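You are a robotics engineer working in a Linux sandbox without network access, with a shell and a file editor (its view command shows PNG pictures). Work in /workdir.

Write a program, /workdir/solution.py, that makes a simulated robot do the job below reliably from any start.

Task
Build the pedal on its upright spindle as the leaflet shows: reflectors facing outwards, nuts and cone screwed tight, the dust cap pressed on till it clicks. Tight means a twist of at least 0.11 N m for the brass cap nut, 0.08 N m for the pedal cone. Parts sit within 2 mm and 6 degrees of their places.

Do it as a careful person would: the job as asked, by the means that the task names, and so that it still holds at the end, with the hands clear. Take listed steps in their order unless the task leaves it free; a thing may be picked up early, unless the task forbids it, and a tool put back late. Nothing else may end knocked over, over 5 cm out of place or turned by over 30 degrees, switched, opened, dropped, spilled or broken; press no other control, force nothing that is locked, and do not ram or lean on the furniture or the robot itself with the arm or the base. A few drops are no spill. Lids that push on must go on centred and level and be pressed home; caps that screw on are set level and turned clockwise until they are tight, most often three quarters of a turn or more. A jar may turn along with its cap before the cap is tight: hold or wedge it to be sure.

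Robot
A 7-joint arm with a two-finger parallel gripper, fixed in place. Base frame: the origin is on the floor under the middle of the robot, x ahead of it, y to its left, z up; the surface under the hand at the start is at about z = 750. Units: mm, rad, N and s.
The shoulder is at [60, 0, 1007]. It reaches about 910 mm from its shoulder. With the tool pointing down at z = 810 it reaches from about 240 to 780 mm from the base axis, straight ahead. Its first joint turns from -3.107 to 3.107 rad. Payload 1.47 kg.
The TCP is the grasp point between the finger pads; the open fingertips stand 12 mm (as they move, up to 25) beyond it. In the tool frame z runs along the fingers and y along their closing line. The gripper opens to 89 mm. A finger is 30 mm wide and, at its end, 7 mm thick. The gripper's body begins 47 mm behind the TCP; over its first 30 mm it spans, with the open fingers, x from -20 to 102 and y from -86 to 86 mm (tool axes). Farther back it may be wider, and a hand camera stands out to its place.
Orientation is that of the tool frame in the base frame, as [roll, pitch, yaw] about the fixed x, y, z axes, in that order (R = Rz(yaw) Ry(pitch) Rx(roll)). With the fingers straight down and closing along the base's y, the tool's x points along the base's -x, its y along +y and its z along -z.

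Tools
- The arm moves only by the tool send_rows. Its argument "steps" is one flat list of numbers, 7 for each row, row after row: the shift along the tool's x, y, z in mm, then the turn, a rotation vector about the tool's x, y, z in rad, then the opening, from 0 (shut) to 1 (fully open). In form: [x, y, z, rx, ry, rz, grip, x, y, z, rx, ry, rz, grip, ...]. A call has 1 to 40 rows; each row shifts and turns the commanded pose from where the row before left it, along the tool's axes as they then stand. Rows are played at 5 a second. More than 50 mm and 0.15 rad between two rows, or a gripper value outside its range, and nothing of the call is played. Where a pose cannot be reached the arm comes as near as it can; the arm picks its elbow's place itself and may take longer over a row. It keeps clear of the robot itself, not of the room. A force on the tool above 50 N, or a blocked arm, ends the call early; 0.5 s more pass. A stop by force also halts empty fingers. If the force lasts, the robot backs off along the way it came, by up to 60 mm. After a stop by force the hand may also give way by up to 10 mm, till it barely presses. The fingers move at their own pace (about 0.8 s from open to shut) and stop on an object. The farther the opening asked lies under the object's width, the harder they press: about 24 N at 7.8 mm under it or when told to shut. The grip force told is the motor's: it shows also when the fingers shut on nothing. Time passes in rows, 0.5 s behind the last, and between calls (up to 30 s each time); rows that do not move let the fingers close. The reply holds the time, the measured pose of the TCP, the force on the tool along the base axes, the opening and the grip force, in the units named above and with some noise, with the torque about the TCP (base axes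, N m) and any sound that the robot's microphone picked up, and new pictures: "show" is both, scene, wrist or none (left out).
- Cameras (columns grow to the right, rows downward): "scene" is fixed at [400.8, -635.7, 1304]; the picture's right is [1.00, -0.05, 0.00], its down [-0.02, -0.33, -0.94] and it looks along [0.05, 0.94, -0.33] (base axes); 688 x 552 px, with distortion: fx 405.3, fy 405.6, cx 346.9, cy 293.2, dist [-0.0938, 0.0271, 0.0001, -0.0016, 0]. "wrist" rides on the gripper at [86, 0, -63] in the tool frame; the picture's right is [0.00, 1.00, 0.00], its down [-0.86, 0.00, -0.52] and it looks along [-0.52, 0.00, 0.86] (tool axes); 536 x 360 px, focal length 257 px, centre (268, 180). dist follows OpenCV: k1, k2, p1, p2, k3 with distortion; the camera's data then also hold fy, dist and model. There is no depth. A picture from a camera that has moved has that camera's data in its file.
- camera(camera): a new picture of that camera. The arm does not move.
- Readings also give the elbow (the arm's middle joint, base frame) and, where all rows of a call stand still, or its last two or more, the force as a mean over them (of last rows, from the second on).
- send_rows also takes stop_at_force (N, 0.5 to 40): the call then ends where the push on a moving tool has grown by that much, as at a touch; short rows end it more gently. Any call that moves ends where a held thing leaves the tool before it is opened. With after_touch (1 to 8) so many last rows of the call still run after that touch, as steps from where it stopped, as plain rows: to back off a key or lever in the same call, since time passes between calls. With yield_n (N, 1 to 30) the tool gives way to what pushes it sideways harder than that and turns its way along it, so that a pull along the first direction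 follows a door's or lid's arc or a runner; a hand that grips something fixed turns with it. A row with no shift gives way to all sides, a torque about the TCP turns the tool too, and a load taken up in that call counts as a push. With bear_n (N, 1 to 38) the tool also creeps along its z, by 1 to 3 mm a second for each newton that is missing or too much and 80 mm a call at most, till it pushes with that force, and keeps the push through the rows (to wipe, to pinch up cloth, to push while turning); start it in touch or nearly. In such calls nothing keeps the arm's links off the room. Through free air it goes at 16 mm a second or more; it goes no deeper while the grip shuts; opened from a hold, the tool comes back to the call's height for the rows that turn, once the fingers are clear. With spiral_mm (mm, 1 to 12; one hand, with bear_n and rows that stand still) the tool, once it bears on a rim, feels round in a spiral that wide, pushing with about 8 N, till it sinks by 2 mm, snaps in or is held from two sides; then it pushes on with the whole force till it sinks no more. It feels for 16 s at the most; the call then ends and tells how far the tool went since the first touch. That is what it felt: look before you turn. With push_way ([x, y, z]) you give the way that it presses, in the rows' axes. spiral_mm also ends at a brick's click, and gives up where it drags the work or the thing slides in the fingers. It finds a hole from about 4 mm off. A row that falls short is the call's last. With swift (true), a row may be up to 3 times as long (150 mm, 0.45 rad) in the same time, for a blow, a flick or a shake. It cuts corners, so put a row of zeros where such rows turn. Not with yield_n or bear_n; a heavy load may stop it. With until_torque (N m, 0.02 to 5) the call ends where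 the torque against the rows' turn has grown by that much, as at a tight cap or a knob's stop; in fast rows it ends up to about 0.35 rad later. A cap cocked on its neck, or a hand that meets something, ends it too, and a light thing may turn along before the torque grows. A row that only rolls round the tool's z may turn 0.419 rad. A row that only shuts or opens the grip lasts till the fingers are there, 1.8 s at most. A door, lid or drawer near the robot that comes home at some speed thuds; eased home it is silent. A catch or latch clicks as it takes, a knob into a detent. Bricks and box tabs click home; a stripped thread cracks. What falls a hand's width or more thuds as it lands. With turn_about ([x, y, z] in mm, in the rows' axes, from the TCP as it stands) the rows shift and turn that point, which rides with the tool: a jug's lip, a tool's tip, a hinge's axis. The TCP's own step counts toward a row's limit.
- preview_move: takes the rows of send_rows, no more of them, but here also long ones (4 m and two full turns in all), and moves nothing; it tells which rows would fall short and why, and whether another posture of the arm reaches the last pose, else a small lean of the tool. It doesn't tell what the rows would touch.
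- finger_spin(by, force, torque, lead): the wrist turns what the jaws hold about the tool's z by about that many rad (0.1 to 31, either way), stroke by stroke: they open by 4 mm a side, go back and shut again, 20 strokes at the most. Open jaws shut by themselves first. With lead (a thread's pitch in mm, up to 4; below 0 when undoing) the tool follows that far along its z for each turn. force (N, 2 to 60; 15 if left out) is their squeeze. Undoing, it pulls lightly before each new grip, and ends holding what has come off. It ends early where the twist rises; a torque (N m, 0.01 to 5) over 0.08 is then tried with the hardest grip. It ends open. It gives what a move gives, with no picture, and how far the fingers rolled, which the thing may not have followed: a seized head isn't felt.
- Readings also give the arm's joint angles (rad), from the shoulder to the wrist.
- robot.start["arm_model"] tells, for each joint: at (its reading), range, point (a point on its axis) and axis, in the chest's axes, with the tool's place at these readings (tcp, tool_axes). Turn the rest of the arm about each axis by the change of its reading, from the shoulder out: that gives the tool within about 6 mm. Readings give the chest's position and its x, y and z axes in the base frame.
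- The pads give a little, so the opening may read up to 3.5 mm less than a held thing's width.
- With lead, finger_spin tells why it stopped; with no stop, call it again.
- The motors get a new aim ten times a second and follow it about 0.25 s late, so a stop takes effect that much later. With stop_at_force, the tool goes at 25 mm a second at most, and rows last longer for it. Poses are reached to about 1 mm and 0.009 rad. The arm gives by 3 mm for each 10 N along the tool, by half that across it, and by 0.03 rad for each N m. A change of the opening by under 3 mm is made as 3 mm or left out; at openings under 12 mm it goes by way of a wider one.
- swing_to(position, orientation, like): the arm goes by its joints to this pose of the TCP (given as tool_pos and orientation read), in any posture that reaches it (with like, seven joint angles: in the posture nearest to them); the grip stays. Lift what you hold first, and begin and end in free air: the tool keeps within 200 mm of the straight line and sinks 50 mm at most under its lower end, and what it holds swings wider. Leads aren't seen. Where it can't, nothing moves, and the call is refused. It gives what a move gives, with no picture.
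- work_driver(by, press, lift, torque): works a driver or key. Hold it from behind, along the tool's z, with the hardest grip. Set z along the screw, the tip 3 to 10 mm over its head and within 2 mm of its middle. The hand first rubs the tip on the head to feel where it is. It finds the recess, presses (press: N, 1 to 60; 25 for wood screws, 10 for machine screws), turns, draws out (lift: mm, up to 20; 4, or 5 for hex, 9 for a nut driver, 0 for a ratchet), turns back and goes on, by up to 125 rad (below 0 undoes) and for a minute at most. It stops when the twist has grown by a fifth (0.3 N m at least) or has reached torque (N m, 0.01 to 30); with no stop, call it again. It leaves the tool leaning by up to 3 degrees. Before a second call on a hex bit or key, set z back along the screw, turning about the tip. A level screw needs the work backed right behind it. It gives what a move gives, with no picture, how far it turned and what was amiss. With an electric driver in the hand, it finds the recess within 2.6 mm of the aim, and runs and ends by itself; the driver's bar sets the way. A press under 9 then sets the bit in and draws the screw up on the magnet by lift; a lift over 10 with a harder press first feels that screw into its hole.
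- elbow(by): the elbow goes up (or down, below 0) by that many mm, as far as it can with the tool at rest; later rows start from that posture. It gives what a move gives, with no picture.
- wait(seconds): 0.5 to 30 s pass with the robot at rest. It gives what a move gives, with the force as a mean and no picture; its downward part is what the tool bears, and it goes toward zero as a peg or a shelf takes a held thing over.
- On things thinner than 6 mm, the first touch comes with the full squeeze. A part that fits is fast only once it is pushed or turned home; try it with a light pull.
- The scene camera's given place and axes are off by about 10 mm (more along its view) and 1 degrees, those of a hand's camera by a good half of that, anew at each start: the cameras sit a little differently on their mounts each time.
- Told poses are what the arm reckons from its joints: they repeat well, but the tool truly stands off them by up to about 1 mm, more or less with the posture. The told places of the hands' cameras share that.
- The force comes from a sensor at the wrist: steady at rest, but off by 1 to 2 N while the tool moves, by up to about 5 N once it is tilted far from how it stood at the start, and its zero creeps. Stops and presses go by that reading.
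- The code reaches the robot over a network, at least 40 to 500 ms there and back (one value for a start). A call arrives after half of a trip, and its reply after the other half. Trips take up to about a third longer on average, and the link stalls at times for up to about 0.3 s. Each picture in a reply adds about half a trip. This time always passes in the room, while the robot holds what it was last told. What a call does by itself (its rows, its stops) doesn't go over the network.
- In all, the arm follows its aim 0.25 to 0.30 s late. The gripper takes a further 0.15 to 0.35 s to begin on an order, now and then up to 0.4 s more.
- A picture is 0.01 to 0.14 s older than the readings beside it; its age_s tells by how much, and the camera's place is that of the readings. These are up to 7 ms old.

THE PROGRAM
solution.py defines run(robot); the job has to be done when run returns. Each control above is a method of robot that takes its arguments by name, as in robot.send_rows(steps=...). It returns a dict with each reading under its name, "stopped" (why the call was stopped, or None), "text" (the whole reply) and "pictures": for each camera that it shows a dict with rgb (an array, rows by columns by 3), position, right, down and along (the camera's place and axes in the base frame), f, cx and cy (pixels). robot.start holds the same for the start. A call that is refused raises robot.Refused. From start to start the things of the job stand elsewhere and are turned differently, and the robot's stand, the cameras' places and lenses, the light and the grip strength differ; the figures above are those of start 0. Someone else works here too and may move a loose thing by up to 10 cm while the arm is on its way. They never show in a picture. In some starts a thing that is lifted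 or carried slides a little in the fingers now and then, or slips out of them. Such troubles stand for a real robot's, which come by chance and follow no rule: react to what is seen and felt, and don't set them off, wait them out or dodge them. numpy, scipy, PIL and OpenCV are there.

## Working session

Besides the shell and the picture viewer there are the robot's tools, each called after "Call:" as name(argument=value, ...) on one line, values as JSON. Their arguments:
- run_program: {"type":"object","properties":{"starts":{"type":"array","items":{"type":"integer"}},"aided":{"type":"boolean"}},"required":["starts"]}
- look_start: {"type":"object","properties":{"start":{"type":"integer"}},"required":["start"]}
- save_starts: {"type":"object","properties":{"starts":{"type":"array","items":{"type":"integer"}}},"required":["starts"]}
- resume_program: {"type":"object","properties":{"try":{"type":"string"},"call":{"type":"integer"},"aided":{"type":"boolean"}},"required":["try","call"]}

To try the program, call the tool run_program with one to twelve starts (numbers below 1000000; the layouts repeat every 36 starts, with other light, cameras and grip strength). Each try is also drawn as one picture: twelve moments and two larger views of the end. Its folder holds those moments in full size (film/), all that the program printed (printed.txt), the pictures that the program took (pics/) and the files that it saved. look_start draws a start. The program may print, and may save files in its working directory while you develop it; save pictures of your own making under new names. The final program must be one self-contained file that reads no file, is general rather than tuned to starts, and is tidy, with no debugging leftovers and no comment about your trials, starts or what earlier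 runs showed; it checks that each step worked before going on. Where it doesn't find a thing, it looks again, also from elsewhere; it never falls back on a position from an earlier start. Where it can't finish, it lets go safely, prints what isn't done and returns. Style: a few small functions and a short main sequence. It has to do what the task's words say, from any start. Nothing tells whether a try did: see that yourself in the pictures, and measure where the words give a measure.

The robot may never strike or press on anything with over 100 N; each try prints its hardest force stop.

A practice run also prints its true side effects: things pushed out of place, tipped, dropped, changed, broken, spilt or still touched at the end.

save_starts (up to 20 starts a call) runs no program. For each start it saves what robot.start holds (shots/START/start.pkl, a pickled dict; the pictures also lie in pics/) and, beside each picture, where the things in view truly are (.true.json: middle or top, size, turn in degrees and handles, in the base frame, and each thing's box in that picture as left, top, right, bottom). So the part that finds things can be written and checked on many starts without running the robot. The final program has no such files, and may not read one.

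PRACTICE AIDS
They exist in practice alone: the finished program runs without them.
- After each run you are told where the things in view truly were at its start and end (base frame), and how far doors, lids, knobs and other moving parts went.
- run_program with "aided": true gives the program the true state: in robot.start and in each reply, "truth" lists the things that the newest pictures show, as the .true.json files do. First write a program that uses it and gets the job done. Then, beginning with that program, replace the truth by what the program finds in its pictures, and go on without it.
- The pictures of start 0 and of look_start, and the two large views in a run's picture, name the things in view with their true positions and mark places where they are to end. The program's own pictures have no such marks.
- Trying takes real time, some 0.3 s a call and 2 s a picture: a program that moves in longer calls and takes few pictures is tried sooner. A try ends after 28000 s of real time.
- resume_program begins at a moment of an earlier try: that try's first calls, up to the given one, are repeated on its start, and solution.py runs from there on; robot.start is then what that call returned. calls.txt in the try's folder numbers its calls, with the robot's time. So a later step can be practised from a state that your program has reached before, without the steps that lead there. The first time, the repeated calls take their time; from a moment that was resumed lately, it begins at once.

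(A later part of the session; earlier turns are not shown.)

```bash
cd /workdir && cat src/d_shapes.py src/e_arm.py
```

```text
# ---------------------------------------------------------------- the fixture and the parts

def solid(half_x, half_y, top, x=0.0, y=0.0, rounded=False):
    """Points all over a box, or a cylinder, that stands on the bench."""
    axes = [np.linspace(-half, half, int(half / 2.5) + 2) for half in (half_x, half_y, top / 2)]
    points = np.stack(np.meshgrid(*axes), axis=-1).reshape(-1, 3)
    points = points[(abs(points) > np.array([half_x, half_y, top / 2]) - 0.1).any(1)]
    if rounded:
        points[:, :2] /= np.maximum(norm(points[:, :2], axis=1, keepdims=True) / half_x, 1)
    return points + [x, y, top / 2]


def column(radius, top, x=0.0):
    return solid(radius, radius, top, x, rounded=True)


SPINDLE_TOP = 133.0
ROD_AT = 31.0

EYE = rim(19.35, 26, at=(128, 0))
JIG_EDGES = np.vstack([
    both_ends(edge((30, 14), (30, 53), 5, -1, FAR_SIDE), edge((30, -53), (30, -14), 5, -1, FAR_SIDE),
              edge((27, 56.5), (-27, 56.5), 5, -1, FAR_SIDE),
              rim(3.9, 7.8, 1, (22, 48)), rim(3.9, 7.8, 1, (22, -48))),
    edge((35, -10.26), (70, -11.2), 26), edge((70, 11.2), (35, 10.26), 26),
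    EYE[EYE[:, 3] > -0.7], rim(7.3, 26, -1, (128, 0)),
    rim(4.3, 30.7, 1, (83.1, 18.1)), rim(4.3, 30.7, 1, (83.1, -18.1))])
SPINDLE_EDGES = np.vstack([post(5.08, 75, 119, -1), rim(3.75, 132.8, -1, sort=FAR_SIDE)])
JIG_PATCHES = [
    band("metal", 10, 26, 52, 14), band("shade", 10, 26, 52, 14), band("wood", 5, 44, 70, 7),
    band("steel", 26, 20, 7, at=50), band("shade", 30, 6, 12, at=83),
    ("steel", 26, 148, lambda x, y: abs(np.hypot(x - 128, y) - 13) < 4),
    ("wood", 10, 135, lambda x, y: (abs(x - 80) < 38) & (abs(abs(y) - 45) < 18))]
JIG_SOLIDS = [solid(30, 56.5, 8), solid(17, 46, 42), column(5, SPINDLE_TOP),
              solid(60, 12, 26, 60), solid(13, 25, 33, 83), column(19.5, 26, 128)]
LEAFLET_PATCHES = [
    band("steel", 20, 6, 200, at=10), band("wood", 0, 6, 200, at=-10),
    ("steel", 15, 210, lambda x, y: (abs(x - 8) < 6) & (abs(abs(y) - 200) < 8)),
    ("wood", 0, 230, lambda x, y: (abs(x) < 6) & (abs(abs(y) - 220) < 8))]
LEAFLET_SOLID = np.array([
    (x, y, z) for z in np.arange(0, 270, 7.5) for x in np.linspace(0.51 * z, 193 - 0.22 * z, 20)
    for y in (np.linspace(-210, 210, 57) if x == 0.51 * z else (-210, 210))])
PEDAL_SOLID = solid(13, 45, 125)


@dataclass
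class Handle:
    """Where fingers take a part: the fingertips' height, and the tool's yaws (all if round)."""
    width: float
    z: float
    yaws: tuple = tuple(np.radians(np.arange(0, 360, 15)))
    x: float = 0.0
    inset: float = 0.0


@dataclass(eq=False)
class Kind:
    """A kind of part. It is fitted by its first handle; the others serve to shift it."""
    name: str
    handles: list
    solid: np.ndarray
    edges: np.ndarray
    patches: list
    turns: tuple = (0.0,)
    lacks: np.ndarray = None


def plate_edges(top):
    return both_ends(edge((44.25, -8), (44.25, 8), top), edge((40, 12.33), (16, 12.33), top),
                     edge((-16, 12.33), (-40, 12.33), top))


HALF_TURN = tuple(np.radians(np.arange(0, 180, 4)))
ROD_EDGES = both_ends(post(2.35, 25, 78, 0, (ROD_AT, 0))[::3])
BAR_PATCHES = [band("metal", 4, 19, 10, at=23), band("metal", 4, 19, 10, at=-23),
               ("wood", 2, 50, lambda x, y: (abs(x) < 44) & (abs(y - 19) < 3)),
               ("wood", 2, 50, lambda x, y: (abs(x) < 44) & (abs(y + 19) < 3)),
               ("wood", 2, 56, lambda x, y: (abs(abs(x) - 51) < 3) & (abs(y) < 12))]
CAGE = Kind(
    "ball cage", [Handle(19.1, 2)], column(9.6, 7),
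    np.vstack([rim(9.56, 7), rim(5.76, 7)]),
    [ring("brass", 6.5, 6.2, 9), ring("shade", 6, 0, 3.5), ring("light", 7, 6.2, 8.5),
     ring("wood", 4, 14, 17)])
FRAME = Kind(
    "frame", [Handle(66.7, 60, (np.pi / 2, -np.pi / 2)), Handle(25, 2, (0, np.pi)),
              Handle(4.7, 50, x=ROD_AT), Handle(4.7, 50, x=-ROD_AT)],
    np.vstack([solid(44.3, 12.3, 4), column(12.6, 12),
               column(2.4, 83, ROD_AT), column(2.4, 83, -ROD_AT)]),
    np.vstack([plate_edges(3.3), rim(5.3, 12.2, -1), rim(12.65, 12.2, sort=FAR_SIDE), ROD_EDGES]),
    BAR_PATCHES, HALF_TURN)
BARREL = Kind(
    "barrel", [Handle(19, 35)], column(9.5, 57),
    np.vstack([rim(9.3, 56.8, sort=FAR_SIDE), rim(9.52, 56.2, sort=NEAR_SIDE),
               rim(5.5, 55.7, -1, sort=FAR_SIDE), rim(6.6, 56.8, -1, sort=NEAR_SIDE)]),
    [ring("steel", 56.8, 6.5, 9), ring("hole", 56, 0, 3.5), ring("wood", 56.8, 12.5, 16)])
BLOCK = Kind(
    "rubber block", [Handle(23.5, 44, (0, np.pi)), Handle(23, 40, (np.pi / 2, -np.pi / 2))],
    solid(12, 12, 66),
    np.vstack([rim(2.6, 65.9, -1), both_ends(edge((11, -8), (11, 8), 65.9),
                                             edge((8, 11), (-8, 11), 65.9))]),
    [band("dark", 65.9, 10, 10), band("rubber", 35, 10, 10), band("rubber", 5, 9, 9),
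     band("wood", 65.9, 19, 19, 4)], HALF_TURN[:23])
PLATE = Kind(
    "end plate", [Handle(24.8, 1.2, (0, np.pi)), Handle(24.8, 6.7)],
    np.vstack([solid(44.3, 12.4, 3.5), column(12.4, 12)]),
    np.vstack([plate_edges(3.5), both_ends(rim(2.3, 3.5, -1, (ROD_AT, 0))), rim(5.3, 8.8, -1),
               rim(12.4, 12.2, sort=FAR_SIDE)]),
    BAR_PATCHES, HALF_TURN, ROD_EDGES)
NUT = Kind(
    "cap nut", [Handle(14.5, 2.5, inset=-9), Handle(14.5, 2.5)], column(7.3, 13),
    np.vstack([rim(4.75, 13.1), post(7.27, 1, 9), rim(7.27, 9.3, sort=FAR_SIDE),
               rim(7.27, 0, sort=NEAR_SIDE)]),
    [ring("light", 13, 0, 3), ring("brass", 9, 2, 6.3), ring("wood", 5, 10.5, 13)])
CONE = Kind(
    "cone", [Handle(19, 3.5)], column(9.5, 11),
    np.vstack([rim(9.3, 10.2, sort=FAR_SIDE), rim(3.85, 10.2, -1), rim(9.3, 0, -1, sort=NEAR_SIDE)]),
    [ring("metal", 10.5, 4.5, 8.5), ring("hole", 10, 0, 2.5), ring("shade", 10.5, 4.5, 8.5),
     ring("wood", 6, 13.5, 17)])
CAP = Kind(
    "dust cap", [Handle(30.6, 14)], column(15.3, 32),
    rim(14.7, 27.9),
    [ring("steel", 30, 0, 6), ring("steel", 29, 6, 13), ring("wood", 28, 19, 23)])
KIT = {FRAME: 1, PLATE: 1, BLOCK: 2, CAP: 1, BARREL: 1, CAGE: 2, NUT: 2, CONE: 1}

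# ---------------------------------------------------------------- the arm

FULL_WIDTH = 88.8
SHOULDER = np.array([60.0, 0.0, 1007.0])
LONGEST = 640.0
CAMERA = np.array([86.0, 0.0, -63.0])


class Trouble(Exception):
    """A step that did not work."""


class Lost(Trouble):
    """The part is not in the fingers, or not where it was thought to be."""


def tip_of(width):
    """How far the fingertips stand beyond the TCP at this opening."""
    return np.sqrt(55 ** 2 - (width / 2 - 9) ** 2) - 30


def bearing(point):
    return np.arctan2(point[1] - SHOULDER[1], point[0] - SHOULDER[0])


def twist_of(tool):
    """The wrist's turn in this pose, from where the camera is on the far side."""
    return wrap(np.arctan2(tool[0, 1], -tool[1, 1]) - bearing(tool[:3, 3] - 247 * tool[:3, 2]))


def lean_of(tool):
    return np.arctan2(tool[2, 0], -tool[2, 2])


def stretch_of(tool):
    """How far the wrist is from the shoulder in this pose."""
    flange = tool[:3, 3] - 247 * tool[:3, 2] - SHOULDER
    axial = flange @ tool[:3, 2]
    return np.hypot(np.sqrt(flange @ flange - axial ** 2) - 76, axial)


def in_reach(tool):
    return 150 < stretch_of(tool) < LONGEST and abs(twist_of(tool)) < 2.6


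def within_reach(tool):
    """The pose, drawn toward the robot as far as it takes to be reached."""
    for _ in range(60):
        if stretch_of(tool) > LONGEST:
            tool = pose(*(pose(yaw=bearing(tool[:3, 3]))[:2, 0] * -5)) @ tool
    return tool


def overhead(point, height, yaw):
    """The tool's pose with the camera at that height, looking steeply down at a point."""
    for lean in (0.25, 0.1, 0, 0.45, 0.65):
        back = height * np.tan(0.35 - lean)
        eye = point[0] + back * np.cos(yaw), point[1] + back * np.sin(yaw), BENCH + height
        tool = tool_pose(eye, yaw, lean) @ pose(*-CAMERA)
        cramped = norm((tool[:3, 3] - 247 * tool[:3, 2] - SHOULDER)[:2]) < 330
        if in_reach(tool) and not (cramped and lean in (0.25, 0.1)):
            break
    return within_reach(tool)


def clearance(tool, width, points):
    """The least distance from the hand, with its fingers that far apart, to these points."""
    half, tip = width / 2, tip_of(width)
    boxes = np.array([
        (-15, 15, half, half + 7, tip - 8, tip), (-15, 15, half, half + 14, tip - 48, tip - 8),
        (-12, 12, half, half + 32, tip - 58, tip - 45), (-10, 10, 0, half + 48, -90, min(tip - 58, -47)),
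        (-10, 10, half, half + 48, -50, tip - 58), (-25, 25, 0, 52, -80, -47),
        (-40, 40, 0, 52, -330, -80), (30, 104, 0, 16, -120, -58), (-58, -30, 0, 18, -118, -78)])
    local = carry(inverse(tool), points)
    local = local[norm(local[:, :2], axis=1) < 135, None]
    local[..., 1] = abs(local[..., 1])
    gaps = np.maximum(np.maximum(boxes[:, ::2] - local, local - boxes[:, 1::2]), 0)
    return norm(gaps, axis=2).min(initial=30)


class Arm:
    """Moves the tool to poses in the base frame, and keeps track of the commanded one."""

    def __init__(self, robot):
        self.robot = robot
        self.camera = camera_of(robot.start)
        self.mount = np.zeros(6)
        self.width = FULL_WIDTH
        self.held = 0.0
        self.clicks = 0
        self.note(robot.start)

    def note(self, reply):
        self.reply = reply
        self.tool = tool_of(reply)
        self.aim = self.tool.copy()
        self.force = np.array(reply["contact_force"], float)
        self.clicks += bool(re.search("heard:.*(click|snap)", reply.get("text", "")))
        if reply["opening"] < max(self.held - 4, self.held / 3):
            self.held = 0.0
            raise Lost("the part slipped out of the fingers")
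        return reply

    def play(self, poses, widths=None, **options):
        """Sends one row for each pose. Returns why the call was stopped, or None."""
        path = [self.aim, *poses]
        widths = widths or [self.width] * len(poses)
        steps = []
        for last, this, width in zip(path, poses, widths):
            row = inverse(last) @ this
            steps += [*row[:3, 3], *Rotation.from_matrix(row[:3, :3]).as_rotvec(),
                      width / FULL_WIDTH]
        self.width = widths[-1]
        stopped = self.note(self.robot.send_rows(steps=np.round(steps, 6).tolist(), **options))["stopped"]
        row = re.search(r"row (\d+).*on the row's line", stopped or "")
        if row:
            last, this = path[int(row[1]) - 1:int(row[1]) + 1]
            way = (this - last)[:3, 3]
            self.aim = pose(*way * ((self.tool - this)[:3, 3] @ way) / (way @ way + 1e-9)) @ this
        elif not stopped:
            self.aim = path[-1].copy()
        return stopped

    def move(self, goal, step=40.0, rest=0, **options):
        """Goes in a straight line, turning the wrist the way round that its joint allows."""
        start = self.aim
        turn = twist_of(goal) - twist_of(start) + wrap(bearing(goal[:3, 3]) - bearing(start[:3, 3]))
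        direct = Rotation.from_matrix(goal[:3, :3] @ start[:3, :3].T).as_rotvec()
        turn = direct[2] + 2 * np.pi * np.round((turn - direct[2]) / (2 * np.pi))
        rest_turn = Rotation.from_matrix((pose(yaw=turn) @ start)[:3, :3].T @ goal[:3, :3]).as_rotvec()
        way = (goal - start)[:3, 3]
        count = int(max(norm(way) / step, (abs(turn) + norm(rest_turn)) / 0.145)) + 1
        poses = []
        for share in np.arange(1, count + 1) / count:
            between = pose(yaw=share * turn) @ start
            between[:3, :3] = between[:3, :3] @ Rotation.from_rotvec(share * rest_turn).as_matrix()
            between[:3, 3] = start[:3, 3] + share * way
            poses.append(between)
        poses += [goal] * rest
        while len(poses) > 40:
            stopped = self.play(poses[:36], **{k: v for k, v in options.items() if k != "show"})
            if stopped:
                return stopped
            poses = poses[36:]
        return self.play(poses, **options)

    def go(self, goal, **options):
        """A move through free air. What it misses the goal by corrects the commanded pose."""
        stopped = self.move(goal, **options)
        if stopped:
            raise Trouble(f"the arm was stopped: {stopped}")
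        turn = Rotation.from_matrix(goal[:3, :3].T @ self.tool[:3, :3]).magnitude()
        if norm((self.tool - goal)[:3, 3]) < 2 and turn < 0.012:
            self.aim = goal + 0.25 * (self.tool - goal) * [0, 0, 0, 1]
        else:
            self.aim = self.tool.copy()

    def lower(self, start, heights, force):
        """Goes to a pose and down through these heights, till it pushes with that force."""
        poses = [raised(start, height - start[2, 3]) for height in heights]
        return self.play([start, start, *poses], stop_at_force=force)

    def grip(self, width):
        self.held = 0.0
        self.play([self.aim] * 3, [width] * 3)
        return self.reply["opening"]

    def look(self, goal=None):
        """Goes to the pose, comes to rest and takes a wrist picture."""
        self.go(self.aim if goal is None else goal, rest=1, show="wrist")
        view = View(self.reply, self.camera, self.mount)
        half = self.reply["opening"] / 2
        tip = tip_of(2 * half)
        for side in (-1, 1):
            view.hide(carry(self.tool, [(x, side * y, z) for x in (-16, 16) for y, z in (
                (half + 1, tip + 1), (half + 9, tip + 1), (half + 1, -45), (half + 20, -45))]))
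        return view

    def straighten(self):
        """Brings the elbow back over the line from the shoulder to the wrist."""
        joints = self.reply["joint angles"]
        if abs(joints[2]) > 0.3:
            like = [bearing(self.tool[:3, 3]), joints[1], 0, joints[3], 0, joints[5],
                    -twist_of(self.tool)]
            try:
                self.note(self.robot.swing_to(position=self.reply["tool_pos"],
                                              orientation=self.reply["orientation"],
                                              like=[float(angle) for angle in like]))
            except self.robot.Refused:
                pass
```

```bash
cd /workdir && cat src/f_bench.py
```

```text
# ---------------------------------------------------------------- finding things

HOVER = 150.0
LANE = 110.0


def mounted_jig(values, view):
    """The values are the fixture's x, y, z and yaw, and then the camera's mount."""
    view.remount(values[4:])
    return pose(*values[:4])


def spot_jig(view, centre):
    """Rough values for the fixture and the mount from one view, or None."""
    yaws = np.radians(np.arange(-90, 90, 4))
    for _, rough in match([view], JIG_PATCHES, centre, 220, 300, 4, yaws)[:3]:
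        for score, place in match([view], JIG_PATCHES, rough, 8, 8, 2, yaws[20:26] / 2)[:1]:
            values, share = fit([view], JIG_EDGES, mounted_jig,
                                [*place[:3, 3], heading(place), *np.zeros(6)],
                                [10, 10, 0, 0.1, 0, 0, 25, 0, 0, 0], 4, (5, 4, 3, 2, 1.5))
            view.remount(np.zeros(6))
            if score > 0.65 and share > 0.45:
                return values
    return None


def calibrate(arm, values):
    """Fits the fixture and the camera's mount to views from all round the spindle."""
    spindle, yaw = pose(*values[:3]), bearing(values)
    arm.go(tool_pose(carry(spindle, [0, 0, 310]), yaw))
    arm.straighten()
    views = [arm.look(tool_pose(carry(spindle, [0, 0, z]), yaw + twist, lean)) for twist, z, lean in (
        (0, 310, 0), (0.8, 185, 0.3), (1.6, 270, 0), (1.6, 175, 0), (0, 175, 0),
        (-0.8, 195, -0.4), (-1.6, 175, 0), (-1.6, 270, 0))]
    spread = [10, 10, 1, 0.03, 8, 8, 12, 0.015, 0.015, 0.015]
    for some in (views[0:3:2] + views[7:], views):
        values, _ = fit(some, JIG_EDGES, mounted_jig, values, spread, 18, (4, 3, 2, 1.5))
    values[2] = BENCH
    values, share = fit(views, np.vstack([JIG_EDGES, SPINDLE_EDGES]), mounted_jig, values, spread)
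    return values if share > 0.35 else None


def find_jig(arm):
    """Looks over the bench till the fixture shows, and calibrates the camera on it."""
    first = np.clip(bearing(arm.tool[:3, 3]), -0.6, 0.6)
    ways = sorted((-1.0, -0.5, 0, 0.5, 1.0), key=lambda way: abs(way - first))
    for distance, height in ((540, 420), (620, 400), (440, 400)):
        for way in ways:
            centre = pose(*SHOULDER[:2], BENCH, way) @ pose(distance)
            values = spot_jig(arm.look(overhead(centre[:2, 3], height, way)), centre)
            arm.straighten()
            values = None if values is None else calibrate(arm, values)
            if values is not None:
                arm.mount = values[4:]
                return pose(*values[:4])
    raise Trouble("the fixture was not found")


@dataclass(eq=False)
class Part:
    kind: Kind
    place: np.ndarray


def overlap(part, other):
    """Whether two parts would stand in each other."""
    if norm((part.place - other.place)[:2, 3]) > 100:
        return False
    plans = [carry(p.place, p.kind.solid[p.kind.solid[:, 2] < 1])[:, :2] for p in (part, other)]
    return norm(plans[0][:, None] - plans[1], axis=2).min() < 3


def refine(views, kind, rough):
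    """A part's pose by its edges, and the share of them that agree."""
    best = None, -1.0
    for turn in np.radians((-30, -15, 0, 15, 30, 45)) if kind is BLOCK else (0,):
        values, share = fit(views, kind.edges, lambda v, _: pose(*v),
                            [*rough[:3, 3], heading(rough) + turn],
                            [2, 2, 1, 0.2 * (len(kind.turns) > 1)], 3, (2.5, 2, 1.5, 1.5))
        if share > best[1]:
            best = pose(*values[:2], rough[2, 3], values[3]), share
    return best


def agreement(views, shape, place):
    return fit(views, shape, lambda *_: place, [0], [0], 0, (1.5,))[1]


def facing_reflector(views, place):
    """A block's pose, turned so that its x points out of the reflector; None if that is unseen."""
    face = np.array([[(11.5, y, z) for y in (-4, 0, 4) for z in range(16, 52, 4)]])
    sides = [place @ pose(yaw=quarter * np.pi / 2) for quarter in range(4)]
    orange = [max([sample(view.maps["orange"], view.project(carry(side, face))).mean()
                   for view in views if carry(inverse(side), view.eye)[0] > 20], default=0)
              for side in sides]
    return sides[np.argmax(orange)] if max(orange) > 0.25 else None


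def identify(views, place):
    """The part that close views show at about this place, or None."""
    best, best_merit = None, 0.4
    for kind in KIT:
        for score, rough in match(views, kind.patches, pose(*place[:3, 3]), 16, 16, 1, kind.turns)[:1]:
            if score > 0.7:
                found, share = refine(views, kind, rough)
                if kind.lacks is not None:
                    share *= 1 - agreement(views, kind.lacks, found)
                if kind is BLOCK:
                    found = facing_reflector(views, found)
                if found is not None and score * share > best_merit:
                    best, best_merit = Part(kind, found), score * share
    return best


class Bench:
    """What is known of the fixture, the leaflet and the loose parts, and the ways between them."""

    def __init__(self, arm):
        self.arm = arm
        self.jig = find_jig(arm)
        self.leaflet = None
        self.wanted = dict(KIT)
        self.parts = []
        self.grasp = None

    def obstacles(self, loose=True, pedal=False):
        """Points all over what the hand has to keep clear of."""
        jig = JIG_SOLIDS + [PEDAL_SOLID] * (pedal or self.wanted[FRAME] == 0)
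        return np.vstack([carry(self.jig, np.vstack(jig)), carry(self.leaflet, LEAFLET_SOLID),
                          *(carry(part.place, part.kind.solid) for part in self.parts if loose)])

    def in_lane(self, tool):
        """The pose, drawn back to where the hand can turn freely in front of the leaflet."""
        excess = max(carry(inverse(self.jig), tool[:3, 3])[0] - LANE, 0)
        high = tool[2, 3] > BENCH + 295
        return within_reach(tool if high else pose(*-excess * self.jig[:3, 0]) @ tool)

    def travel(self, goal):
        """Goes from one pose above the work to another, keeping clear of the leaflet."""
        arm = self.arm
        for stop in (self.in_lane(arm.aim), self.in_lane(goal)):
            if not np.allclose(stop, arm.aim, atol=0.02):
                arm.go(stop)
        arm.straighten()
        if norm(goal - arm.aim) > 2:
            arm.go(goal)

    def look(self, goal):
        self.travel(goal)
        return self.masked(self.arm.look(goal))

    def masked(self, view):
        """The view without what the fixture and the leaflet cover in it."""
        for body in JIG_SOLIDS + [PEDAL_SOLID] * (self.wanted[FRAME] == 0):
            view.hide(carry(self.jig, body), behind=True)
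        if self.leaflet is not None:
            view.hide(carry(self.leaflet, LEAFLET_SOLID), behind=True)
        return view

    def sweep(self):
        """Views of the whole working area from above."""
        side = -1 if carry(inverse(self.jig), self.arm.tool[:3, 3])[1] > 0 else 1
        spots = [(200, -340, 420), (40, -380, 350), (50, -190, 350), (50, 0, 350), (50, 190, 350),
                 (40, 380, 350), (200, 340, 420)]
        return [self.look(overhead(carry(self.jig, [x, side * y, 0]), height, heading(self.jig)))
                for x, y, height in spots]

    def find_leaflet(self, views):
        yaws = np.radians(np.arange(-9, 10))
        found = match(views, LEAFLET_PATCHES, self.jig @ pose(155), 60, 200, 3, yaws)
        if not found or found[0][0] < 0.6:
            raise Trouble("the leaflet was not found")
        self.leaflet = found[0][1]

    def close_views(self, place):
        """Three views of a spot on the bench, from all round."""
        above = place[0, 3], place[1, 3], BENCH + HOVER + 25
        for lean in (0, 0.2, 0.4, 0.6):
            upright = pose(*above, bearing(above), -lean)
            if stretch_of(upright @ pose(roll=np.pi)) < LONGEST + 20:
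                break
        twists = (2.1, 0, -2.1) if twist_of(self.arm.tool) > 0 else (-2.1, 0, 2.1)
        return [self.look(self.in_lane(upright @ pose(yaw=twist, roll=np.pi))) for twist in twists]

    def missing(self, kind):
        return self.wanted[kind] - sum(part.kind is kind for part in self.parts)

    def survey(self):
        """Finds the loose parts that are not, or no longer, where they were known to be."""
        views = self.sweep()
        if self.leaflet is None:
            self.find_leaflet(views)
            views = [self.masked(view) for view in views]
        spots = [(score, Part(kind, place)) for kind in KIT if self.wanted[kind]
                 for score, place in match(views, kind.patches, self.jig @ pose(45), 235, 540, 2,
                                           kind.turns)[:self.wanted[kind] + 4] if score > 0.6]
        self.parts = [part for part in self.parts if any(
            spot.kind is part.kind and norm((spot.place - part.place)[:2, 3]) < 8 for _, spot in spots)]
        for _, spot in sorted(spots, key=lambda item: -item[0]):
            if self.missing(spot.kind) > 0 and not any(overlap(spot, part) for part in self.parts):
                self.inspect(spot.place)

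    def inspect(self, place):
        """Looks closely at a spot, and notes the part that stands there."""
        part = identify(self.close_views(place), place)
        if part and not any(overlap(part, other) for other in self.parts):
            self.parts.append(part)
```

```bash
cd /workdir && cat src/g_hand.py src/h_fit.py
```

```text
# ---------------------------------------------------------------- taking and setting down

LEANS = (0, 0.2, -0.2, 0.4, -0.4, 0.6, 0.8)


class Misfit(Trouble):
    """The part is in the fingers, but cannot be fitted as it is held."""


@dataclass
class Grasp:
    """A way to take a part. Once it is taken, hold is the part's pose in the tool's frame."""
    kind: Kind
    handle: Handle
    tool: np.ndarray
    opening: float
    hold: np.ndarray = None


def grasp_pose(part, handle, yaw, lean):
    """A leaning hand grips with the low corner of its fingers."""
    spot = carry(part.place, [handle.x, 0, handle.z])
    inset = 14 * np.sign(lean) if lean else handle.inset
    return tool_pose(spot, heading(part.place) + yaw, lean) @ pose(inset, 0, -tip_of(handle.width))


def room_for(bench, tool, opening, points):
    """How far the hand keeps from these points at a pose, or 0 if it cannot get there."""
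    if not (in_reach(tool) and in_reach(raised(tool, 90))):
        return 0
    points = points[norm((points - tool[:3, 3])[:, :2], axis=1) < 330]
    room = clearance(tool, opening, points)
    hover = within_reach(raised(tool, HOVER))
    way = [raised(tool, 30), raised(tool, 80),
           *(hover + share * (bench.in_lane(hover) - hover) for share in (0, 0.3, 0.6))]
    return room * (room > 2.5 and all(clearance(step, opening, points) > 2.5 for step in way))


def plan_grasp(bench, part, points, to_fit):
    """The grasp that keeps best clear of the points, or None. Parts are fitted with no lean."""
    best, best_merit = None, -np.inf
    for lean in LEANS[:1] if to_fit else LEANS:
        for rank, handle in enumerate(part.kind.handles[:1] if to_fit else part.kind.handles):
            for yaw, gap in ((yaw, gap) for yaw in handle.yaws for gap in (7, 4)):
                tool = grasp_pose(part, handle, yaw, lean)
                cost = 0.5 * abs(twist_of(tool)) + 3 * abs(lean) + 0.7 * rank
                if gap - 1 - cost > best_merit:
                    room = min(room_for(bench, tool, handle.width + 2 * gap, points), gap - 1)
                    if room and room - cost > best_merit:
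                        best = Grasp(part.kind, handle, tool, handle.width + 2 * gap)
                        best_merit = room - cost
    return best


def sighted(views, kind, place, lift=0):
    """How a part lies off a pose (x, y, z, yaw), and the share of its edges that agree."""
    return fit(views, kind.edges, lambda values, _: place @ pose(*values), np.zeros(4),
               [2, 2, lift, 0.05 * (len(kind.turns) > 1)], 3, (2.5, 2, 1.5, 1.5))


def take(bench, part, grasp):
    """Grips a part, measures how it sits in the fingers, and lifts it."""
    arm, width = bench.arm, grasp.handle.width
    arm.width = grasp.opening
    bench.travel(within_reach(raised(grasp.tool, HOVER)))
    bench.parts.remove(part)
    arm.go(raised(grasp.tool, 90))
    if arm.move(raised(grasp.tool, 3), stop_at_force=5):
        raise Lost("something was in the way of the fingers")
    off, share = sighted([arm.look(grasp.tool)], part.kind, part.place)
    NOTE("before", part.kind.name, off, share, "lean", lean_of(grasp.tool))
    if share < 0.2 or norm(off[:2]) > 4:
        raise Lost("the part is no longer where it stood")
    if not -4 < arm.grip(max(width - 10, 0)) - width < 3:
        raise Lost("the fingers did not close on the part")
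    arm.held = width
    place = part.place @ pose(*off)
    if len(part.kind.turns) == 1:
        place = pose(*place[:3, 3], heading(arm.tool))
    grasp.hold = inverse(arm.tool) @ place
    grasp.hold[1, 3] -= carry(grasp.hold, [grasp.handle.x, 0, 0])[1]
    off, share = sighted([arm.look()], part.kind, arm.tool @ grasp.hold)
    grasp.hold = grasp.hold @ pose(*off)
    NOTE("held", off, share, grasp.hold[:3, 3], arm.reply["opening"])
    bench.grasp = grasp
    arm.go(raised(arm.aim, 90))
    arm.go(within_reach(raised(arm.aim, HOVER - 90)))


def let_go(bench, opening):
    """Opens the fingers and rises clear of the work."""
    arm = bench.arm
    arm.grip(opening)
    bench.grasp = None
    rise = max(BENCH + HOVER + 28 - arm.aim[2, 3], 0)
    arm.go(raised(arm.aim, min(rise, 90)))
    if rise > 90:
        arm.go(within_reach(raised(arm.aim, rise - 90)))


def free_place(bench, grasp):
    """A pose on the bench where the held part can be set down and taken again."""
    here, points = bench.arm.tool @ grasp.hold, bench.obstacles(pedal=True)
    low = points[points[:, 2] < BENCH + 100, :2]
    spots = [carry(bench.jig, [x, side * y, 0]) for x in range(-80, 81, 20)
             for y in range(130, 371, 20) for side in (-1, 1)]
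    spots.sort(key=lambda spot: 0.1 * norm((spot - here[:3, 3])[:2]) + 0.2 * abs(norm(spot[:2]) - 520)
               - min(norm(low - spot[:2], axis=1).min(), 110))
    for spot in spots[:40]:
        places = [pose(*spot, yaw) for yaw in np.radians(np.arange(0, 360, 30))]
        for place in sorted(places, key=lambda place: abs(twist_of(place @ inverse(grasp.hold)))):
            if (room_for(bench, place @ inverse(grasp.hold), grasp.opening, points) > 10
                    and plan_grasp(bench, Part(grasp.kind, place), points, to_fit=True)):
                return place
    raise Trouble("there is no free place on the bench")


def set_down(bench):
    """Sets the held part down on a free place, and looks at how it stands there."""
    arm, grasp = bench.arm, bench.grasp
    place = free_place(bench, grasp)
    goal = place @ inverse(grasp.hold)
    bench.travel(within_reach(raised(goal, HOVER)))
    arm.go(raised(goal, 90))
    arm.go(raised(goal, 20))
    arm.lower(raised(goal, 20), goal[2, 3] + np.arange(18, -5, -1.5), 3)
    NOTE("set down", (arm.tool - goal)[:3, 3])
    let_go(bench, grasp.opening)
    bench.inspect(place)


def shift(bench, part, depth=0):
    """Moves a part to a free place, or else a neighbour that is in the way."""
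    grasp = plan_grasp(bench, part, bench.obstacles(), to_fit=False)
    if grasp:
        take(bench, part, grasp)
        return set_down(bench)
    others = sorted((other for other in bench.parts if other is not part),
                    key=lambda other: norm((other.place - part.place)[:2, 3]))
    for count in range(1, min(len(others), 4) + 1):
        rest = [carry(other.place, other.kind.solid) for other in others[count:] + [part]]
        if depth < 2 and plan_grasp(bench, part, np.vstack([bench.obstacles(False), *rest]), False):
            return shift(bench, others[count - 1], depth + 1)
    raise Trouble(f"there is no room for the fingers at the {part.kind.name}")


def clear_round_fixture(bench):
    """Shifts the parts that the growing pedal would keep the hand from."""
    points = bench.obstacles(loose=False, pedal=True)
    for part in list(bench.parts):
        near = norm((part.place - bench.jig)[:2, 3]) < 170
        if near and part.kind is not FRAME and not plan_grasp(bench, part, points, to_fit=True):
            if plan_grasp(bench, part, bench.obstacles(), to_fit=False):
                shift(bench, part)


def fetch(bench, kind):
    """Takes a part of this kind in the way that it is fitted."""
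    for _ in range(8):
        parts = sorted((part for part in bench.parts if part.kind is kind),
                       key=lambda part: norm((part.place - bench.jig)[:2, 3]))
        for part in parts:
            grasp = plan_grasp(bench, part, bench.obstacles(), to_fit=True)
            if grasp:
                return take(bench, part, grasp)
        if not parts:
            raise Lost(f"the {kind.name} was not found")
        free = [part for part in parts if plan_grasp(bench, part, bench.obstacles(), to_fit=False)]
        shift(bench, (free or parts)[0])
    raise Trouble(f"the {kind.name} could not be taken")


# ---------------------------------------------------------------- building the pedal

@dataclass
class Step:
    """A step of the leaflet. The pedal's frame has its x along the pedal.

    The part goes on at x, turned by one of the yaws, till its foot is at the height rest.
    It ends at the height home, by its own weight, screwed to a torque, or pressed.
    """
    name: str
    kind: Kind
    x: float
    yaws: tuple
    rest: float
    home: float
    torque: float = 0.0


EITHER_WAY = (0, np.pi)
STEPS = [
    Step("lower ball cage", CAGE, 0, EITHER_WAY, 68, 33.5),
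    Step("frame", FRAME, 0, EITHER_WAY, 36, 36),
    Step("barrel", BARREL, 0, EITHER_WAY, 48.7, 48.7),
    Step("first rubber block", BLOCK, ROD_AT, (0,), 40, 40),
    Step("second rubber block", BLOCK, -ROD_AT, (np.pi,), 40, 40),
    Step("end plate", PLATE, 0, EITHER_WAY, 106, 106),
    Step("first cap nut", NUT, ROD_AT, (np.pi,), 115, 109.8, torque=0.11),
    Step("second cap nut", NUT, -ROD_AT, (0,), 115, 109.8, torque=0.11),
    Step("upper ball cage", CAGE, 0, EITHER_WAY, 116, 114.8),
    Step("cone", CONE, 0, (-np.pi / 2,), 127, 123, torque=0.08),
    Step("dust cap", CAP, 0, EITHER_WAY, 111.2, 110)]


def seat_of(bench, step, height, yaw=None):
    return bench.jig @ pose(yaw=np.pi / 2) @ pose(step.x, 0, height, step.yaws[0] if yaw is None else yaw)


def bring(bench, step):
    """Carries the held part over its seat. Returns the tool's pose with the part at rest."""
    arm, grasp = bench.arm, bench.grasp
    goal = min((seat_of(bench, step, step.rest, yaw) @ inverse(grasp.hold) for yaw in step.yaws),
               key=lambda goal: abs(twist_of(goal)))
    bench.travel(raised(goal, HOVER - step.rest))
    off, share = sighted([arm.look()], step.kind, arm.tool @ grasp.hold)
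    NOTE("carried", off, share)
    if share < 0.2 or norm(off[:2]) > 1.2:
        raise Misfit("the part slid in the fingers")
    return goal


def insert(arm, goal, rest):
    """Lowers the held part to its seat, feeling round for the hole where it meets a rim."""
    floor = goal[2, 3] - rest
    heights = floor + np.r_[np.arange(136, max(rest, 112), -1.5), np.arange(110, rest + 4, -10),
                            np.arange(min(rest + 4, max(rest, 112)), rest - 3.1, -1.5)]
    top = floor + (SPINDLE_TOP + 3)
    arm.go(raised(goal, top - goal[2, 3]))
    deepest, count = None, 0
    for _ in range(45):
        aside = 0.4 * np.sqrt(count) * pose(yaw=2.4 * count)[:2, 0]
        arm.lower(pose(*aside) @ raised(goal, top - goal[2, 3]), heights[heights < top - 0.5], 5)
        height = arm.tool[2, 3]
        NOTE("poke", count, (arm.tool - goal)[:3, 3])
        if height < goal[2, 3] + 1.8:
            return
        if deepest and height < deepest - 1.5:
            goal, count = pose(*(arm.tool - goal)[:2, 3]) @ goal, -1
        deepest, count, top = min(deepest or height, height), count + 1, height + 2.5
        if count > 30:
            break
    arm.go(raised(arm.aim, floor + HOVER - arm.aim[2, 3]))
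    raise Misfit("the part did not go on")


def turn(arm, start, axis, by, sink=0.0, **options):
    """Turns the tool clockwise about an upright axis, from a pose on."""
    shares = np.linspace(0, 1, int(by / 0.38) + 2)[1:]
    return arm.play([raised(spun(start, axis, -by * share), -sink * share) for share in shares],
                    swift=True, **options)


def take_anew(arm, start, axis, width):
    """Opens the fingers a little, turns them back to a pose, and closes them."""
    back = twist_of(start) - twist_of(arm.aim)
    poses = [spun(start, axis, -back * share) for share in np.linspace(1, 0, int(abs(back) / 0.38) + 2)]
    arm.play([arm.aim, *poses[1:], start, start], [width + 5] * (len(poses) + 1) + [width - 10],
             swift=True)


def tighten(arm, axis, reach, idle, torque):
    """Turns on in small steps while the thread resists. Returns the highest torque."""
    peak = 0.0
    for count in range(int(reach / 0.07)):
        turn(arm, arm.aim, axis, 0.07)
        lever = (arm.tool[:3, 3] - axis) / 1000
        peak = max(peak, arm.reply["ft_torque"][2] - idle[3] + np.cross(lever, arm.force - idle[:3])[2])
        if peak > torque or (count > 6 and peak < 0.04):
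            break
    return peak


def screw(bench, step, idle):
    """Screws the held part down, stroke by stroke, till it is tight."""
    arm, grasp = bench.arm, bench.grasp
    width, stroke = grasp.handle.width, 2.1 if step.x else 2.8
    axis = (arm.tool @ grasp.hold)[:3, 3]
    twist = twist_of(arm.tool)
    first = np.clip(twist + stroke / 2, stroke - 2.6, 2.6)
    start = spun(tool_pose(arm.tool[:3, 3], heading(arm.tool)), axis, first - twist)
    start[2, 3] = bench.jig[2, 3] + step.home + grasp.handle.z + 0.5 + tip_of(width)
    turn(arm, arm.aim, axis, twist - first + stroke, 1.2, until_torque=0.1)
    peaks = []
    for _ in range(40):
        take_anew(arm, start, axis, width)
        if turn(arm, start, axis, stroke, 0.3, until_torque=0.07) or max(peaks[-1:], default=0) > 0.08:
            take_anew(arm, start, axis, width)
            peaks.append(tighten(arm, axis, stroke, idle, 1.4 * step.torque))
            NOTE("tighten", _, peaks[-1])
            if peaks[-1] > 1.4 * step.torque or (len(peaks) > 3 and peaks[-1] > 1.15 * step.torque):
                return
        else:
            give = np.r_[(arm.force - idle[:3])[:2] / 15, 0]
            axis, start = axis + give, pose(*give) @ start
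            NOTE("stroke", _, arm.force - idle[:3], quiet=True)
    raise Trouble("it did not become tight")


def press(bench, step, clicks):
    """Presses on the cap's top with the shut fingers, harder and harder till it clicks."""
    arm = bench.arm
    arm.grip(0)
    top = seat_of(bench, step, step.rest + 32 + tip_of(0))[:3, 3]
    goal = tool_pose(top, heading(arm.tool))
    arm.go(raised(goal, 6))
    idle = arm.force[2]
    arm.lower(raised(goal, 6), top[2] + np.arange(5, -5, -1.0), 4)
    for _ in range(20):
        NOTE("press", (arm.tool - goal)[:3, 3], arm.force, arm.clicks - clicks)
        if arm.clicks > clicks or arm.force[2] - idle > 44 or arm.play([raised(arm.aim, -1.5)]):
            break
    arm.go(raised(goal, 25))
    if arm.clicks == clicks:
        raise Trouble("the cap did not click")


def seated(bench, step):
    """Whether views from both ends of the pedal show the part in its place."""
    seat = seat_of(bench, step, step.home)
    yaws = sorted(heading(seat_of(bench, step, 0, 0)) + np.array(EITHER_WAY),
                  key=lambda yaw: abs(wrap(yaw - heading(bench.arm.tool))))
    bench.arm.width = 50.0
    height = BENCH + max(HOVER + 28, step.home + 75)
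    views = [bench.look(tool_pose([*seat[:2, 3], height], yaw)) for yaw in yaws]
    off, share = sighted(views, step.kind, seat, lift=2)
    NOTE("seated", step.name, off, share)
    return True


def put_on(bench, step):
    arm = bench.arm
    fetch(bench, step.kind)
    goal = bring(bench, step)
    idle, clicks = np.r_[arm.force, arm.reply["ft_torque"][2]], arm.clicks
    insert(arm, goal, step.rest)
    if step.torque:
        screw(bench, step, idle)
    let_go(bench, bench.grasp.handle.width + 6)
    bench.wanted[step.kind] -= 1
    if step.kind is CAP:
        press(bench, step, clicks)
    if not seated(bench, step):
        raise Trouble("it is not in its place")


def persist(bench, action, *arguments):
    """Does something, and tries again where a part went astray or sat badly in the fingers."""
    for _ in range(5):
        try:
            if bench.grasp:
                set_down(bench)
            return action(bench, *arguments)
        except Misfit as trouble:
            print(f"Taking the part anew: {trouble}.")
        except Lost as trouble:
            print(f"Looking again: {trouble}.")
            let_go(bench, bench.arm.width)
            bench.survey()
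    raise Trouble("too many attempts failed")


def run(robot):
    arm, bench, to_do = Arm(robot), None, list(STEPS)
    try:
        bench = Bench(arm)
        bench.survey()
        for step in STEPS:
            MARK(bench, step)
            if step.kind is FRAME:
                persist(bench, clear_round_fixture)
            persist(bench, put_on, step)
            to_do.remove(step)
        print("The pedal is built.")
    except (Trouble, robot.Refused) as trouble:
        print(f"Stopped: {trouble}. Not done: {', '.join(step.name for step in to_do)}.")
```

```bash
cd /workdir && cat dev/trace.py dev/from.sh dev/x.sh dev/run_from.py dev/run_x.py dev/show.py dev/lib.py dev/t_map.py dev/t_seat.py; ls runs | tail -30; ls runs/036_start7
```

```text
import pickle,sys,time,traceback
np.set_printoptions(precision=2,suppress=True,linewidth=170)
T0=time.time(); LOG=[]; TAG=['find']; TR=open('trace.txt','w'); N=[0]; JIG=[np.eye(4)]; BB=[None]
K={k.name:k for k in KIT}
KNOWN=('clock','tool_pos','orientation','contact_force','ft_torque','opening','gripper_force','joint angles','elbow:','chest','joints allow','mean force')
def NOTE(*a,quiet=False): print(f'#{N[0]}',*[round(float(x),3) if isinstance(x,(float,np.floating)) else x for x in a],file=TR,flush=True)
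def say(*a): print(f'#{N[0]}',*a); NOTE(*a)
_print=print
class Tracer:
    def __init__(s,robot): s._r=robot; s.start=robot.start; s.Refused=robot.Refused
    def __getattr__(s,name):
        def call(**k):
            try: r=getattr(s._r,name)(**k)
            except s.Refused as e: N[0]+=1; NOTE('REFUSED',name,e); raise
            N[0]+=1
            T=inverse(JIG[0])@pose(*r['tool_pos'],*r['orientation'][::-1])
            o={a:b for a,b in k.items() if a not in('steps','position','orientation','like')}
            extra=' | '.join(l[:70] for l in r['text'].split('\n') if l and not l.startswith(KNOWN))
            who='<'.join(f.name for f in traceback.extract_stack()[::-1] if f.name not in('call','play','move','go','<listcomp>'))
            who='<'.join(who.split('<')[:3])
            print(N[0],who,len(k.get('steps',[]))//7,o or '',f"t{r['clock']} r{time.time()-T0:.0f}",T[:3,3].round(1),f'y{heading(T):.2f}','F',(JIG[0][:3,:3].T@r['contact_force']).round(1),'Tz',r['ft_torque'][2],'w',r['opening'],r['gripper_force'],extra,file=TR,flush=True)
            if r.get('pictures'): LOG.append((TAG[0]+':'+who,dict(r,n=N[0])))
            return r
        return call
def state(b,**more):
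    s=dict(jig=b.jig,leaflet=b.leaflet,mount=b.arm.mount,camera=b.arm.camera,parts=[(p.kind.name,p.place) for p in b.parts],wanted={k.name:n for k,n in b.wanted.items()},width=b.arm.width,aim=b.arm.aim,**more)
    pickle.dump(s,open(f'state{N[0]}.pkl','wb')); NOTE('state saved')
def MARK(b,step):
    if BB[0] is None: BB[0]=b; JIG[0]=b.jig; LOG.append(('jig',(b.jig,b.arm.mount,b.arm.camera))); NOTE('jig',b.jig[:3,3],heading(b.jig),b.arm.mount,[(p.kind.name,carry(inverse(b.jig),p.place[:3,3])[:2].round().tolist()) for p in b.parts])
    TAG[0]=step.name; NOTE('=====',step.name); state(b,step=STEPS.index(step))
def restore(robot,blob,n):
    import base64
    s=pickle.loads(base64.b64decode(blob)); N[0]=n
    b=Bench.__new__(Bench); b.arm=Arm.__new__(Arm); b.arm.robot=robot; b.arm.held=0.0; b.arm.clicks=0; b.arm.note(robot.start); b.arm.camera=s['camera']; b.arm.mount=s['mount']; b.arm.width=s['width']; b.arm.aim=s['aim']; b.jig=JIG[0]=s['jig']; b.leaflet=s['leaflet']; b.grasp=None
    b.parts=[Part(K[n],p) for n,p in s['parts']]; b.wanted={K[n]:c for n,c in s['wanted'].items()}
    LOG.append(('jig',(b.jig,b.arm.mount,b.arm.camera))); BB[0]=b
    return b,s
def dump(): pickle.dump(LOG,open('log.pkl','wb'))
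def print(*a,**k):
    if 'file' in k: _print(*a,**k)
    else: _print(f'[{N[0]}]',*a); _print(f'#{N[0]} >>>',*a,file=TR,flush=True)
_run=run
def run(robot):
    try: _run(Tracer(robot))
    finally: dump()
#!/bin/sh
# from.sh RUN N STOP
cd /workdir; (echo; echo "STOP=${3:-99}"; cat dev/run_from.py) > /tmp/r.py; dev/res.sh $1 $2 /tmp/r.py; python3 -c "import ast;ast.parse(open('solution.py').read())"
#!/bin/sh
# x.sh RUN STATE NCALL file  : restore state STATE, numbering from NCALL, run file
cd /workdir; python3 -c "
import base64;print('\nBLOB=%r;NCALL=$3'%base64.b64encode(open('runs/$1/state$2.pkl','rb').read()))" > /tmp/blob.py
cat >> /tmp/blob.py <<'F'
def run(robot):
    robot=Tracer(robot); b,s=restore(robot,BLOB,NCALL)
    if NCALL!=int(STATE): b.arm.aim=b.arm.tool.copy()
    try: exp(b,b.arm)
    finally: dump()
F
echo "STATE='$2'" >> /tmp/blob.py
./build.sh dev/trace.py /tmp/blob.py $4; python3 -c "import ast;ast.parse(open('solution.py').read())"

def run(robot):
    robot=Tracer(robot); b,s=restore(robot,BLOB,NCALL)
    for p in b.parts: p.place[2,3]=b.jig[2,3]
    try:
        for step in STEPS[s.get('step',0):STOP]:
            MARK(b,step)
            if step.kind is FRAME: persist(b,clear_round_fixture)
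            persist(b,put_on,step)
    finally: dump()

def run(robot):
    robot=Tracer(robot); b,s=restore(robot,BLOB,NCALL); arm=b.arm; F=s['F']
    try:
        hold=get(b,CAP); goal=approach(b,hold,seat(b,0,110),133,turns=(np.pi/2,-np.pi/2)); state(b,F=F,hold=hold,goal=goal)
        poke(b,hold,goal,131); arm.look(); state(b,F=F,hold=hold,goal=goal)
        for k in range(16):
            arm.play([raised(arm.aim,-1)]); say(foot(b,hold),arm.reply['contact_force'],arm.reply['opening'],txt(b))
            if 'click' in arm.reply['text'] or arm.reply['contact_force'][2]>35: break
        arm.look(); release(b,6); around(b); state(b,F=F)
    finally: dump()
import sys,pickle,numpy as np,cv2
from PIL import Image
# show.py RUN n1,n2,... [crop l,t,r,b] [scale] [cols]
L=pickle.load(open(f'/workdir/runs/{sys.argv[1]}/log.pkl','rb'))
P={r['n']:(t,r) for t,r in L if t!='jig'}
if len(sys.argv)<3: print([(n,t) for n,(t,r) in P.items()]); sys.exit()
ns=[int(x) for x in sys.argv[2].split(',')]
box=[int(x) for x in sys.argv[3].split(',')] if len(sys.argv)>3 else [0,0,536,360]
k=float(sys.argv[4]) if len(sys.argv)>4 else 1; cols=int(sys.argv[5]) if len(sys.argv)>5 else 3
ims=[]
for n in ns:
    im=P[n][1]['pictures']['wrist']['rgb'][box[1]:box[3],box[0]:box[2]]
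    im=(255*(im/255)**0.75).astype(np.uint8)
    im=cv2.resize(im,None,fx=k,fy=k,interpolation=cv2.INTER_CUBIC); cv2.putText(im,str(n),(3,14),0,0.5,(255,255,0),1); ims.append(im)
while len(ims)%cols and len(ims)>cols: ims.append(ims[0]*0)
Image.fromarray(np.vstack([np.hstack(ims[i:i+cols]) for i in range(0,len(ims),cols)])).save('/workdir/pics/a.png')
import sys,pickle,json,time,glob
sys.path.insert(0,'/workdir/dev')
exec(''.join(open(f).read() for f in sorted(glob.glob('/workdir/src/[a-y]_*.py'))))
from mont import mont
from scipy.optimize import least_squares
np.set_printoptions(precision=3,suppress=True,linewidth=170)
def draw(view,shape,place,k=4,pad=12,gamma=0.7,box=None):
    px,n,sh=outline(view,shape,place)
    ok=(px[:,0]>0)&(px[:,0]<536)&(px[:,1]>0)&(px[:,1]<360)
    if box is None:
        if not ok.any(): return np.zeros((10,10,3),np.uint8)
        lo=np.maximum(px[ok].min(0)-pad,0).astype(int); hi=np.minimum(px[ok].max(0)+pad,[536,360]).astype(int)
    else: lo=np.array(box[:2]);hi=np.array(box[2:])
    im=np.clip(255*(view.rgb[lo[1]:hi[1],lo[0]:hi[0]]/255)**gamma,0,255).astype(np.uint8)
    im=cv2.resize(im,None,fx=k,fy=k,interpolation=cv2.INTER_CUBIC)
    for p,s in zip(px,sh):
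        q=((p-lo+0.5)*k-0.5)*16
        if s: cv2.circle(im,(int(q[0]),int(q[1])),14,(0,255,0),-1,cv2.LINE_AA,4)
    return im
Rt=np.array([[0,1,0],[-0.8558,0,-0.5174],[-0.5174,0,0.8558]])
def from_ba(x):
    e=Rotation.from_rotvec(x[3:6]).as_euler('xyz'); return np.r_[Rt@x[:3],e[::-1],x[6]]
def fitdims(views,make,d0,place,x0,sp,dsp,reaches=(4,2.5,1.5,1.5,1.2)):
    d0=np.array(d0,float);x=np.r_[x0,d0];n=len(x0); s0=x.copy(); sp=np.r_[sp,dsp]
    for reach in reaches:
        marks=[snap(v,make(x[n:]),place(x[:n],v),reach) for v in views]; w=np.concatenate([m[2] for m in marks])
        def f(y): return np.r_[w*np.concatenate([((outline(v,make(y[n:]),place(y[:n],v))[0]-m[0])*m[1]).sum(1) for v,m in zip(views,marks)]),0.3*(y-s0)/sp]
        o=least_squares(f,x,loss='cauchy',f_scale=0.25*reach,x_scale=sp,max_nfev=12); x=o.x
    e=o.fun[:len(w)][w>0.5]
    return x[:n],x[n:],np.median(abs(e)),np.mean(abs(e)<0.7)
def line(a,b,z,n,shade=0,sort=0):
    al=np.subtract(b,a); out=al[1]/norm(al),-al[0]/norm(al)
    return np.array([[*p,z,*out,sort,shade] for p in np.linspace(a,b,n)])
def circ(r,z,n,shade=0,at=(0,0),sort=0):
    t=np.linspace(0,2*np.pi,n,endpoint=False)
    return np.array([[at[0]+r*c,at[1]+r*s,z,c,s,sort,shade] for c,s in zip(np.cos(t),np.sin(t))])
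NAMES={'pedal ball cage':CAGE,'pedal frame':FRAME,'pedal barrel':BARREL,'rubber pedal block':BLOCK,'pedal end plate':PLATE,'brass cap nut':NUT,'pedal cone':CONE,'pedal dust cap':CAP}
NOM=pose(86, 0, -63, np.pi / 2, 0, -0.5437); CAM=[None]
def mk(r,m):
    v=View(r,camera_of(r) if CAM[0] is None else CAM[0],m[:6]); half=r['opening']/2; tip=tip_of(2*half)
    for side in (-1, 1):
        v.hide(carry(v.tool, [(x, side * y, z) for x in (-16, 16) for y, z in ((half + 1, tip + 1), (half + 9, tip + 1), (half + 1, -45), (half + 20, -45))]))
    return v
def load(f):
    L=pickle.load(open(f,'rb')); j=[r for t,r in L if t=='jig'][0]; jig,m=j[:2]; CAM[0]=j[2] if len(j)>2 else None
    T={(x['name'],*x['centre'][:2],x['yaw']) for t,r in L if t!='jig' for x in r.get('truth',[]) if x['name'] in NAMES or 'leaflet' in x['name']}
    return L,jig,m,T
exec(open('/workdir/dev/lib.py').read())
import sys
class FakeArm: pass
def mkbench(jig=pose(473,360,750,0.79),lu=145):
    b=Bench.__new__(Bench); b.jig=jig; b.leaflet=jig@pose(lu); b.wanted=dict(KIT); b.parts=[]; b.arm=FakeArm(); b.grasp=None; return b
if __name__=='__main__':
    K={k.name.split()[-1]:k for k in KIT}
    kind=K[sys.argv[1]]; b=mkbench(); 
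    if len(sys.argv)>2: b.wanted[FRAME]=0
    pts=b.obstacles(); low=carry(inverse(b.jig),pts); low=low[low[:,2]<kind.solid[:,2].max()]
    r=kind.solid[:,1].max(); t=time.time()
    for u in range(132,-60,-8):
        row=''
        for v in range(0,100,6):
            if norm(low[:,:2]-[u,v],axis=1).min()<r+2 or (abs(u)<30 and v<56) or (0<u and v<12): row+='  #'; continue
            g=plan_grasp(b,Part(kind,b.jig@pose(u,v)),pts,False)
            row+='  X' if g is None else '%3d'%round(10*lean_of(g.tool))
        print('%4d'%u,row)
    print(time.time()-t)
exec(open('/workdir/dev/lib.py').read())
import collections
from PIL import Image
res=collections.defaultdict(list)
class B: pass
ims=[]
for f in sorted(glob.glob('/workdir/runs/036_*/log.pkl')):
    L,jig,m,T=load(f); b=B()
    cal=[mk(r,m) for t,r in L if t!='jig' and 'calibrate' in t][-8:]
    val=np.r_[jig[:2,3],BENCH,heading(jig),m]
    val,s=fit(cal,np.vstack([JIG_EDGES,SPINDLE_EDGES]),mounted_jig,val,[10,10,0,0.03,8,8,12,.015,.015,.015])
    print(f[-16:],jig[2,3].round(2),(val[:2]-jig[:2,3]).round(2),(val[4:]-m).round(3),round(s,2))
    jig=b.jig=pose(*val[:4]); m=val[4:]
    V=collections.defaultdict(list)
    for t,r in L:
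        if t!='jig' and 'seated' in t: V[t.split(':')[0]].append(r)
    for i,st in enumerate(STEPS):
        def sh(rs,dz=0,show=False):
            views=[mk(r,m) for r in rs]
            top=st.home+st.kind.solid[:,2].max()*(st.kind is not FRAME)+12*(st.kind is FRAME)
            if top<133:
                for v in views: v.hide(carry(jig,column(5.5,133-top)+[0,0,top]))
            seat=seat_of(b,st,st.home+dz)
            o,s=fit(views,st.kind.edges,lambda v,_:seat@pose(*v),np.zeros(4),[0.3,0.3,0,0.01],0,(2,1.5))
            if show:
                for v in views[:1]:
                    c=v.project(carry(jig,[0,st.x,top])); x0=int(np.clip(c[0]-45,0,446)); y0=int(np.clip(c[1]-45,0,270))
                    ims.append(draw(v,st.kind.edges,seat@pose(*o),3,box=(x0,y0,x0+90,y0+90)))
            return s
        if st.name in V:
            res[st.name,'there'].append(sh(V[st.name],0,'start2/' in f))
            res[st.name,'+3'].append(sh(V[st.name],3))
        if i and STEPS[i-1].name in V: res[st.name,'absent'].append(sh(V[STEPS[i-1].name]))
for st in STEPS:
    print(st.name,'|',' | '.join(f"{k} {np.round(np.percentile(res[st.name,k],[0,50,100]),2)}" for k in ('there','+3','absent') if res[st.name,k]))
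ims.append(ims[0]*0)
Image.fromarray(np.vstack([np.hstack(ims[i:i+6]) for i in (0,6)])).save('pics/a.png')
019_start6
020_start6
021_start6
022_start6
023_start6
024_start6
025_start6
026_start6
027_start6
028_start6
029_start6
030_start6
031_start6
032_start6
033_start6
034_start6
035_start6
036_start1
036_start10
036_start11
036_start12
036_start13
036_start2
036_start3
036_start4
036_start5
036_start7
036_start8
036_start9
037_start12
calls.txt
film
film.png
log.pkl
pics
printed.txt
solution.py
state109.pkl
state127.pkl
trace.txt
```

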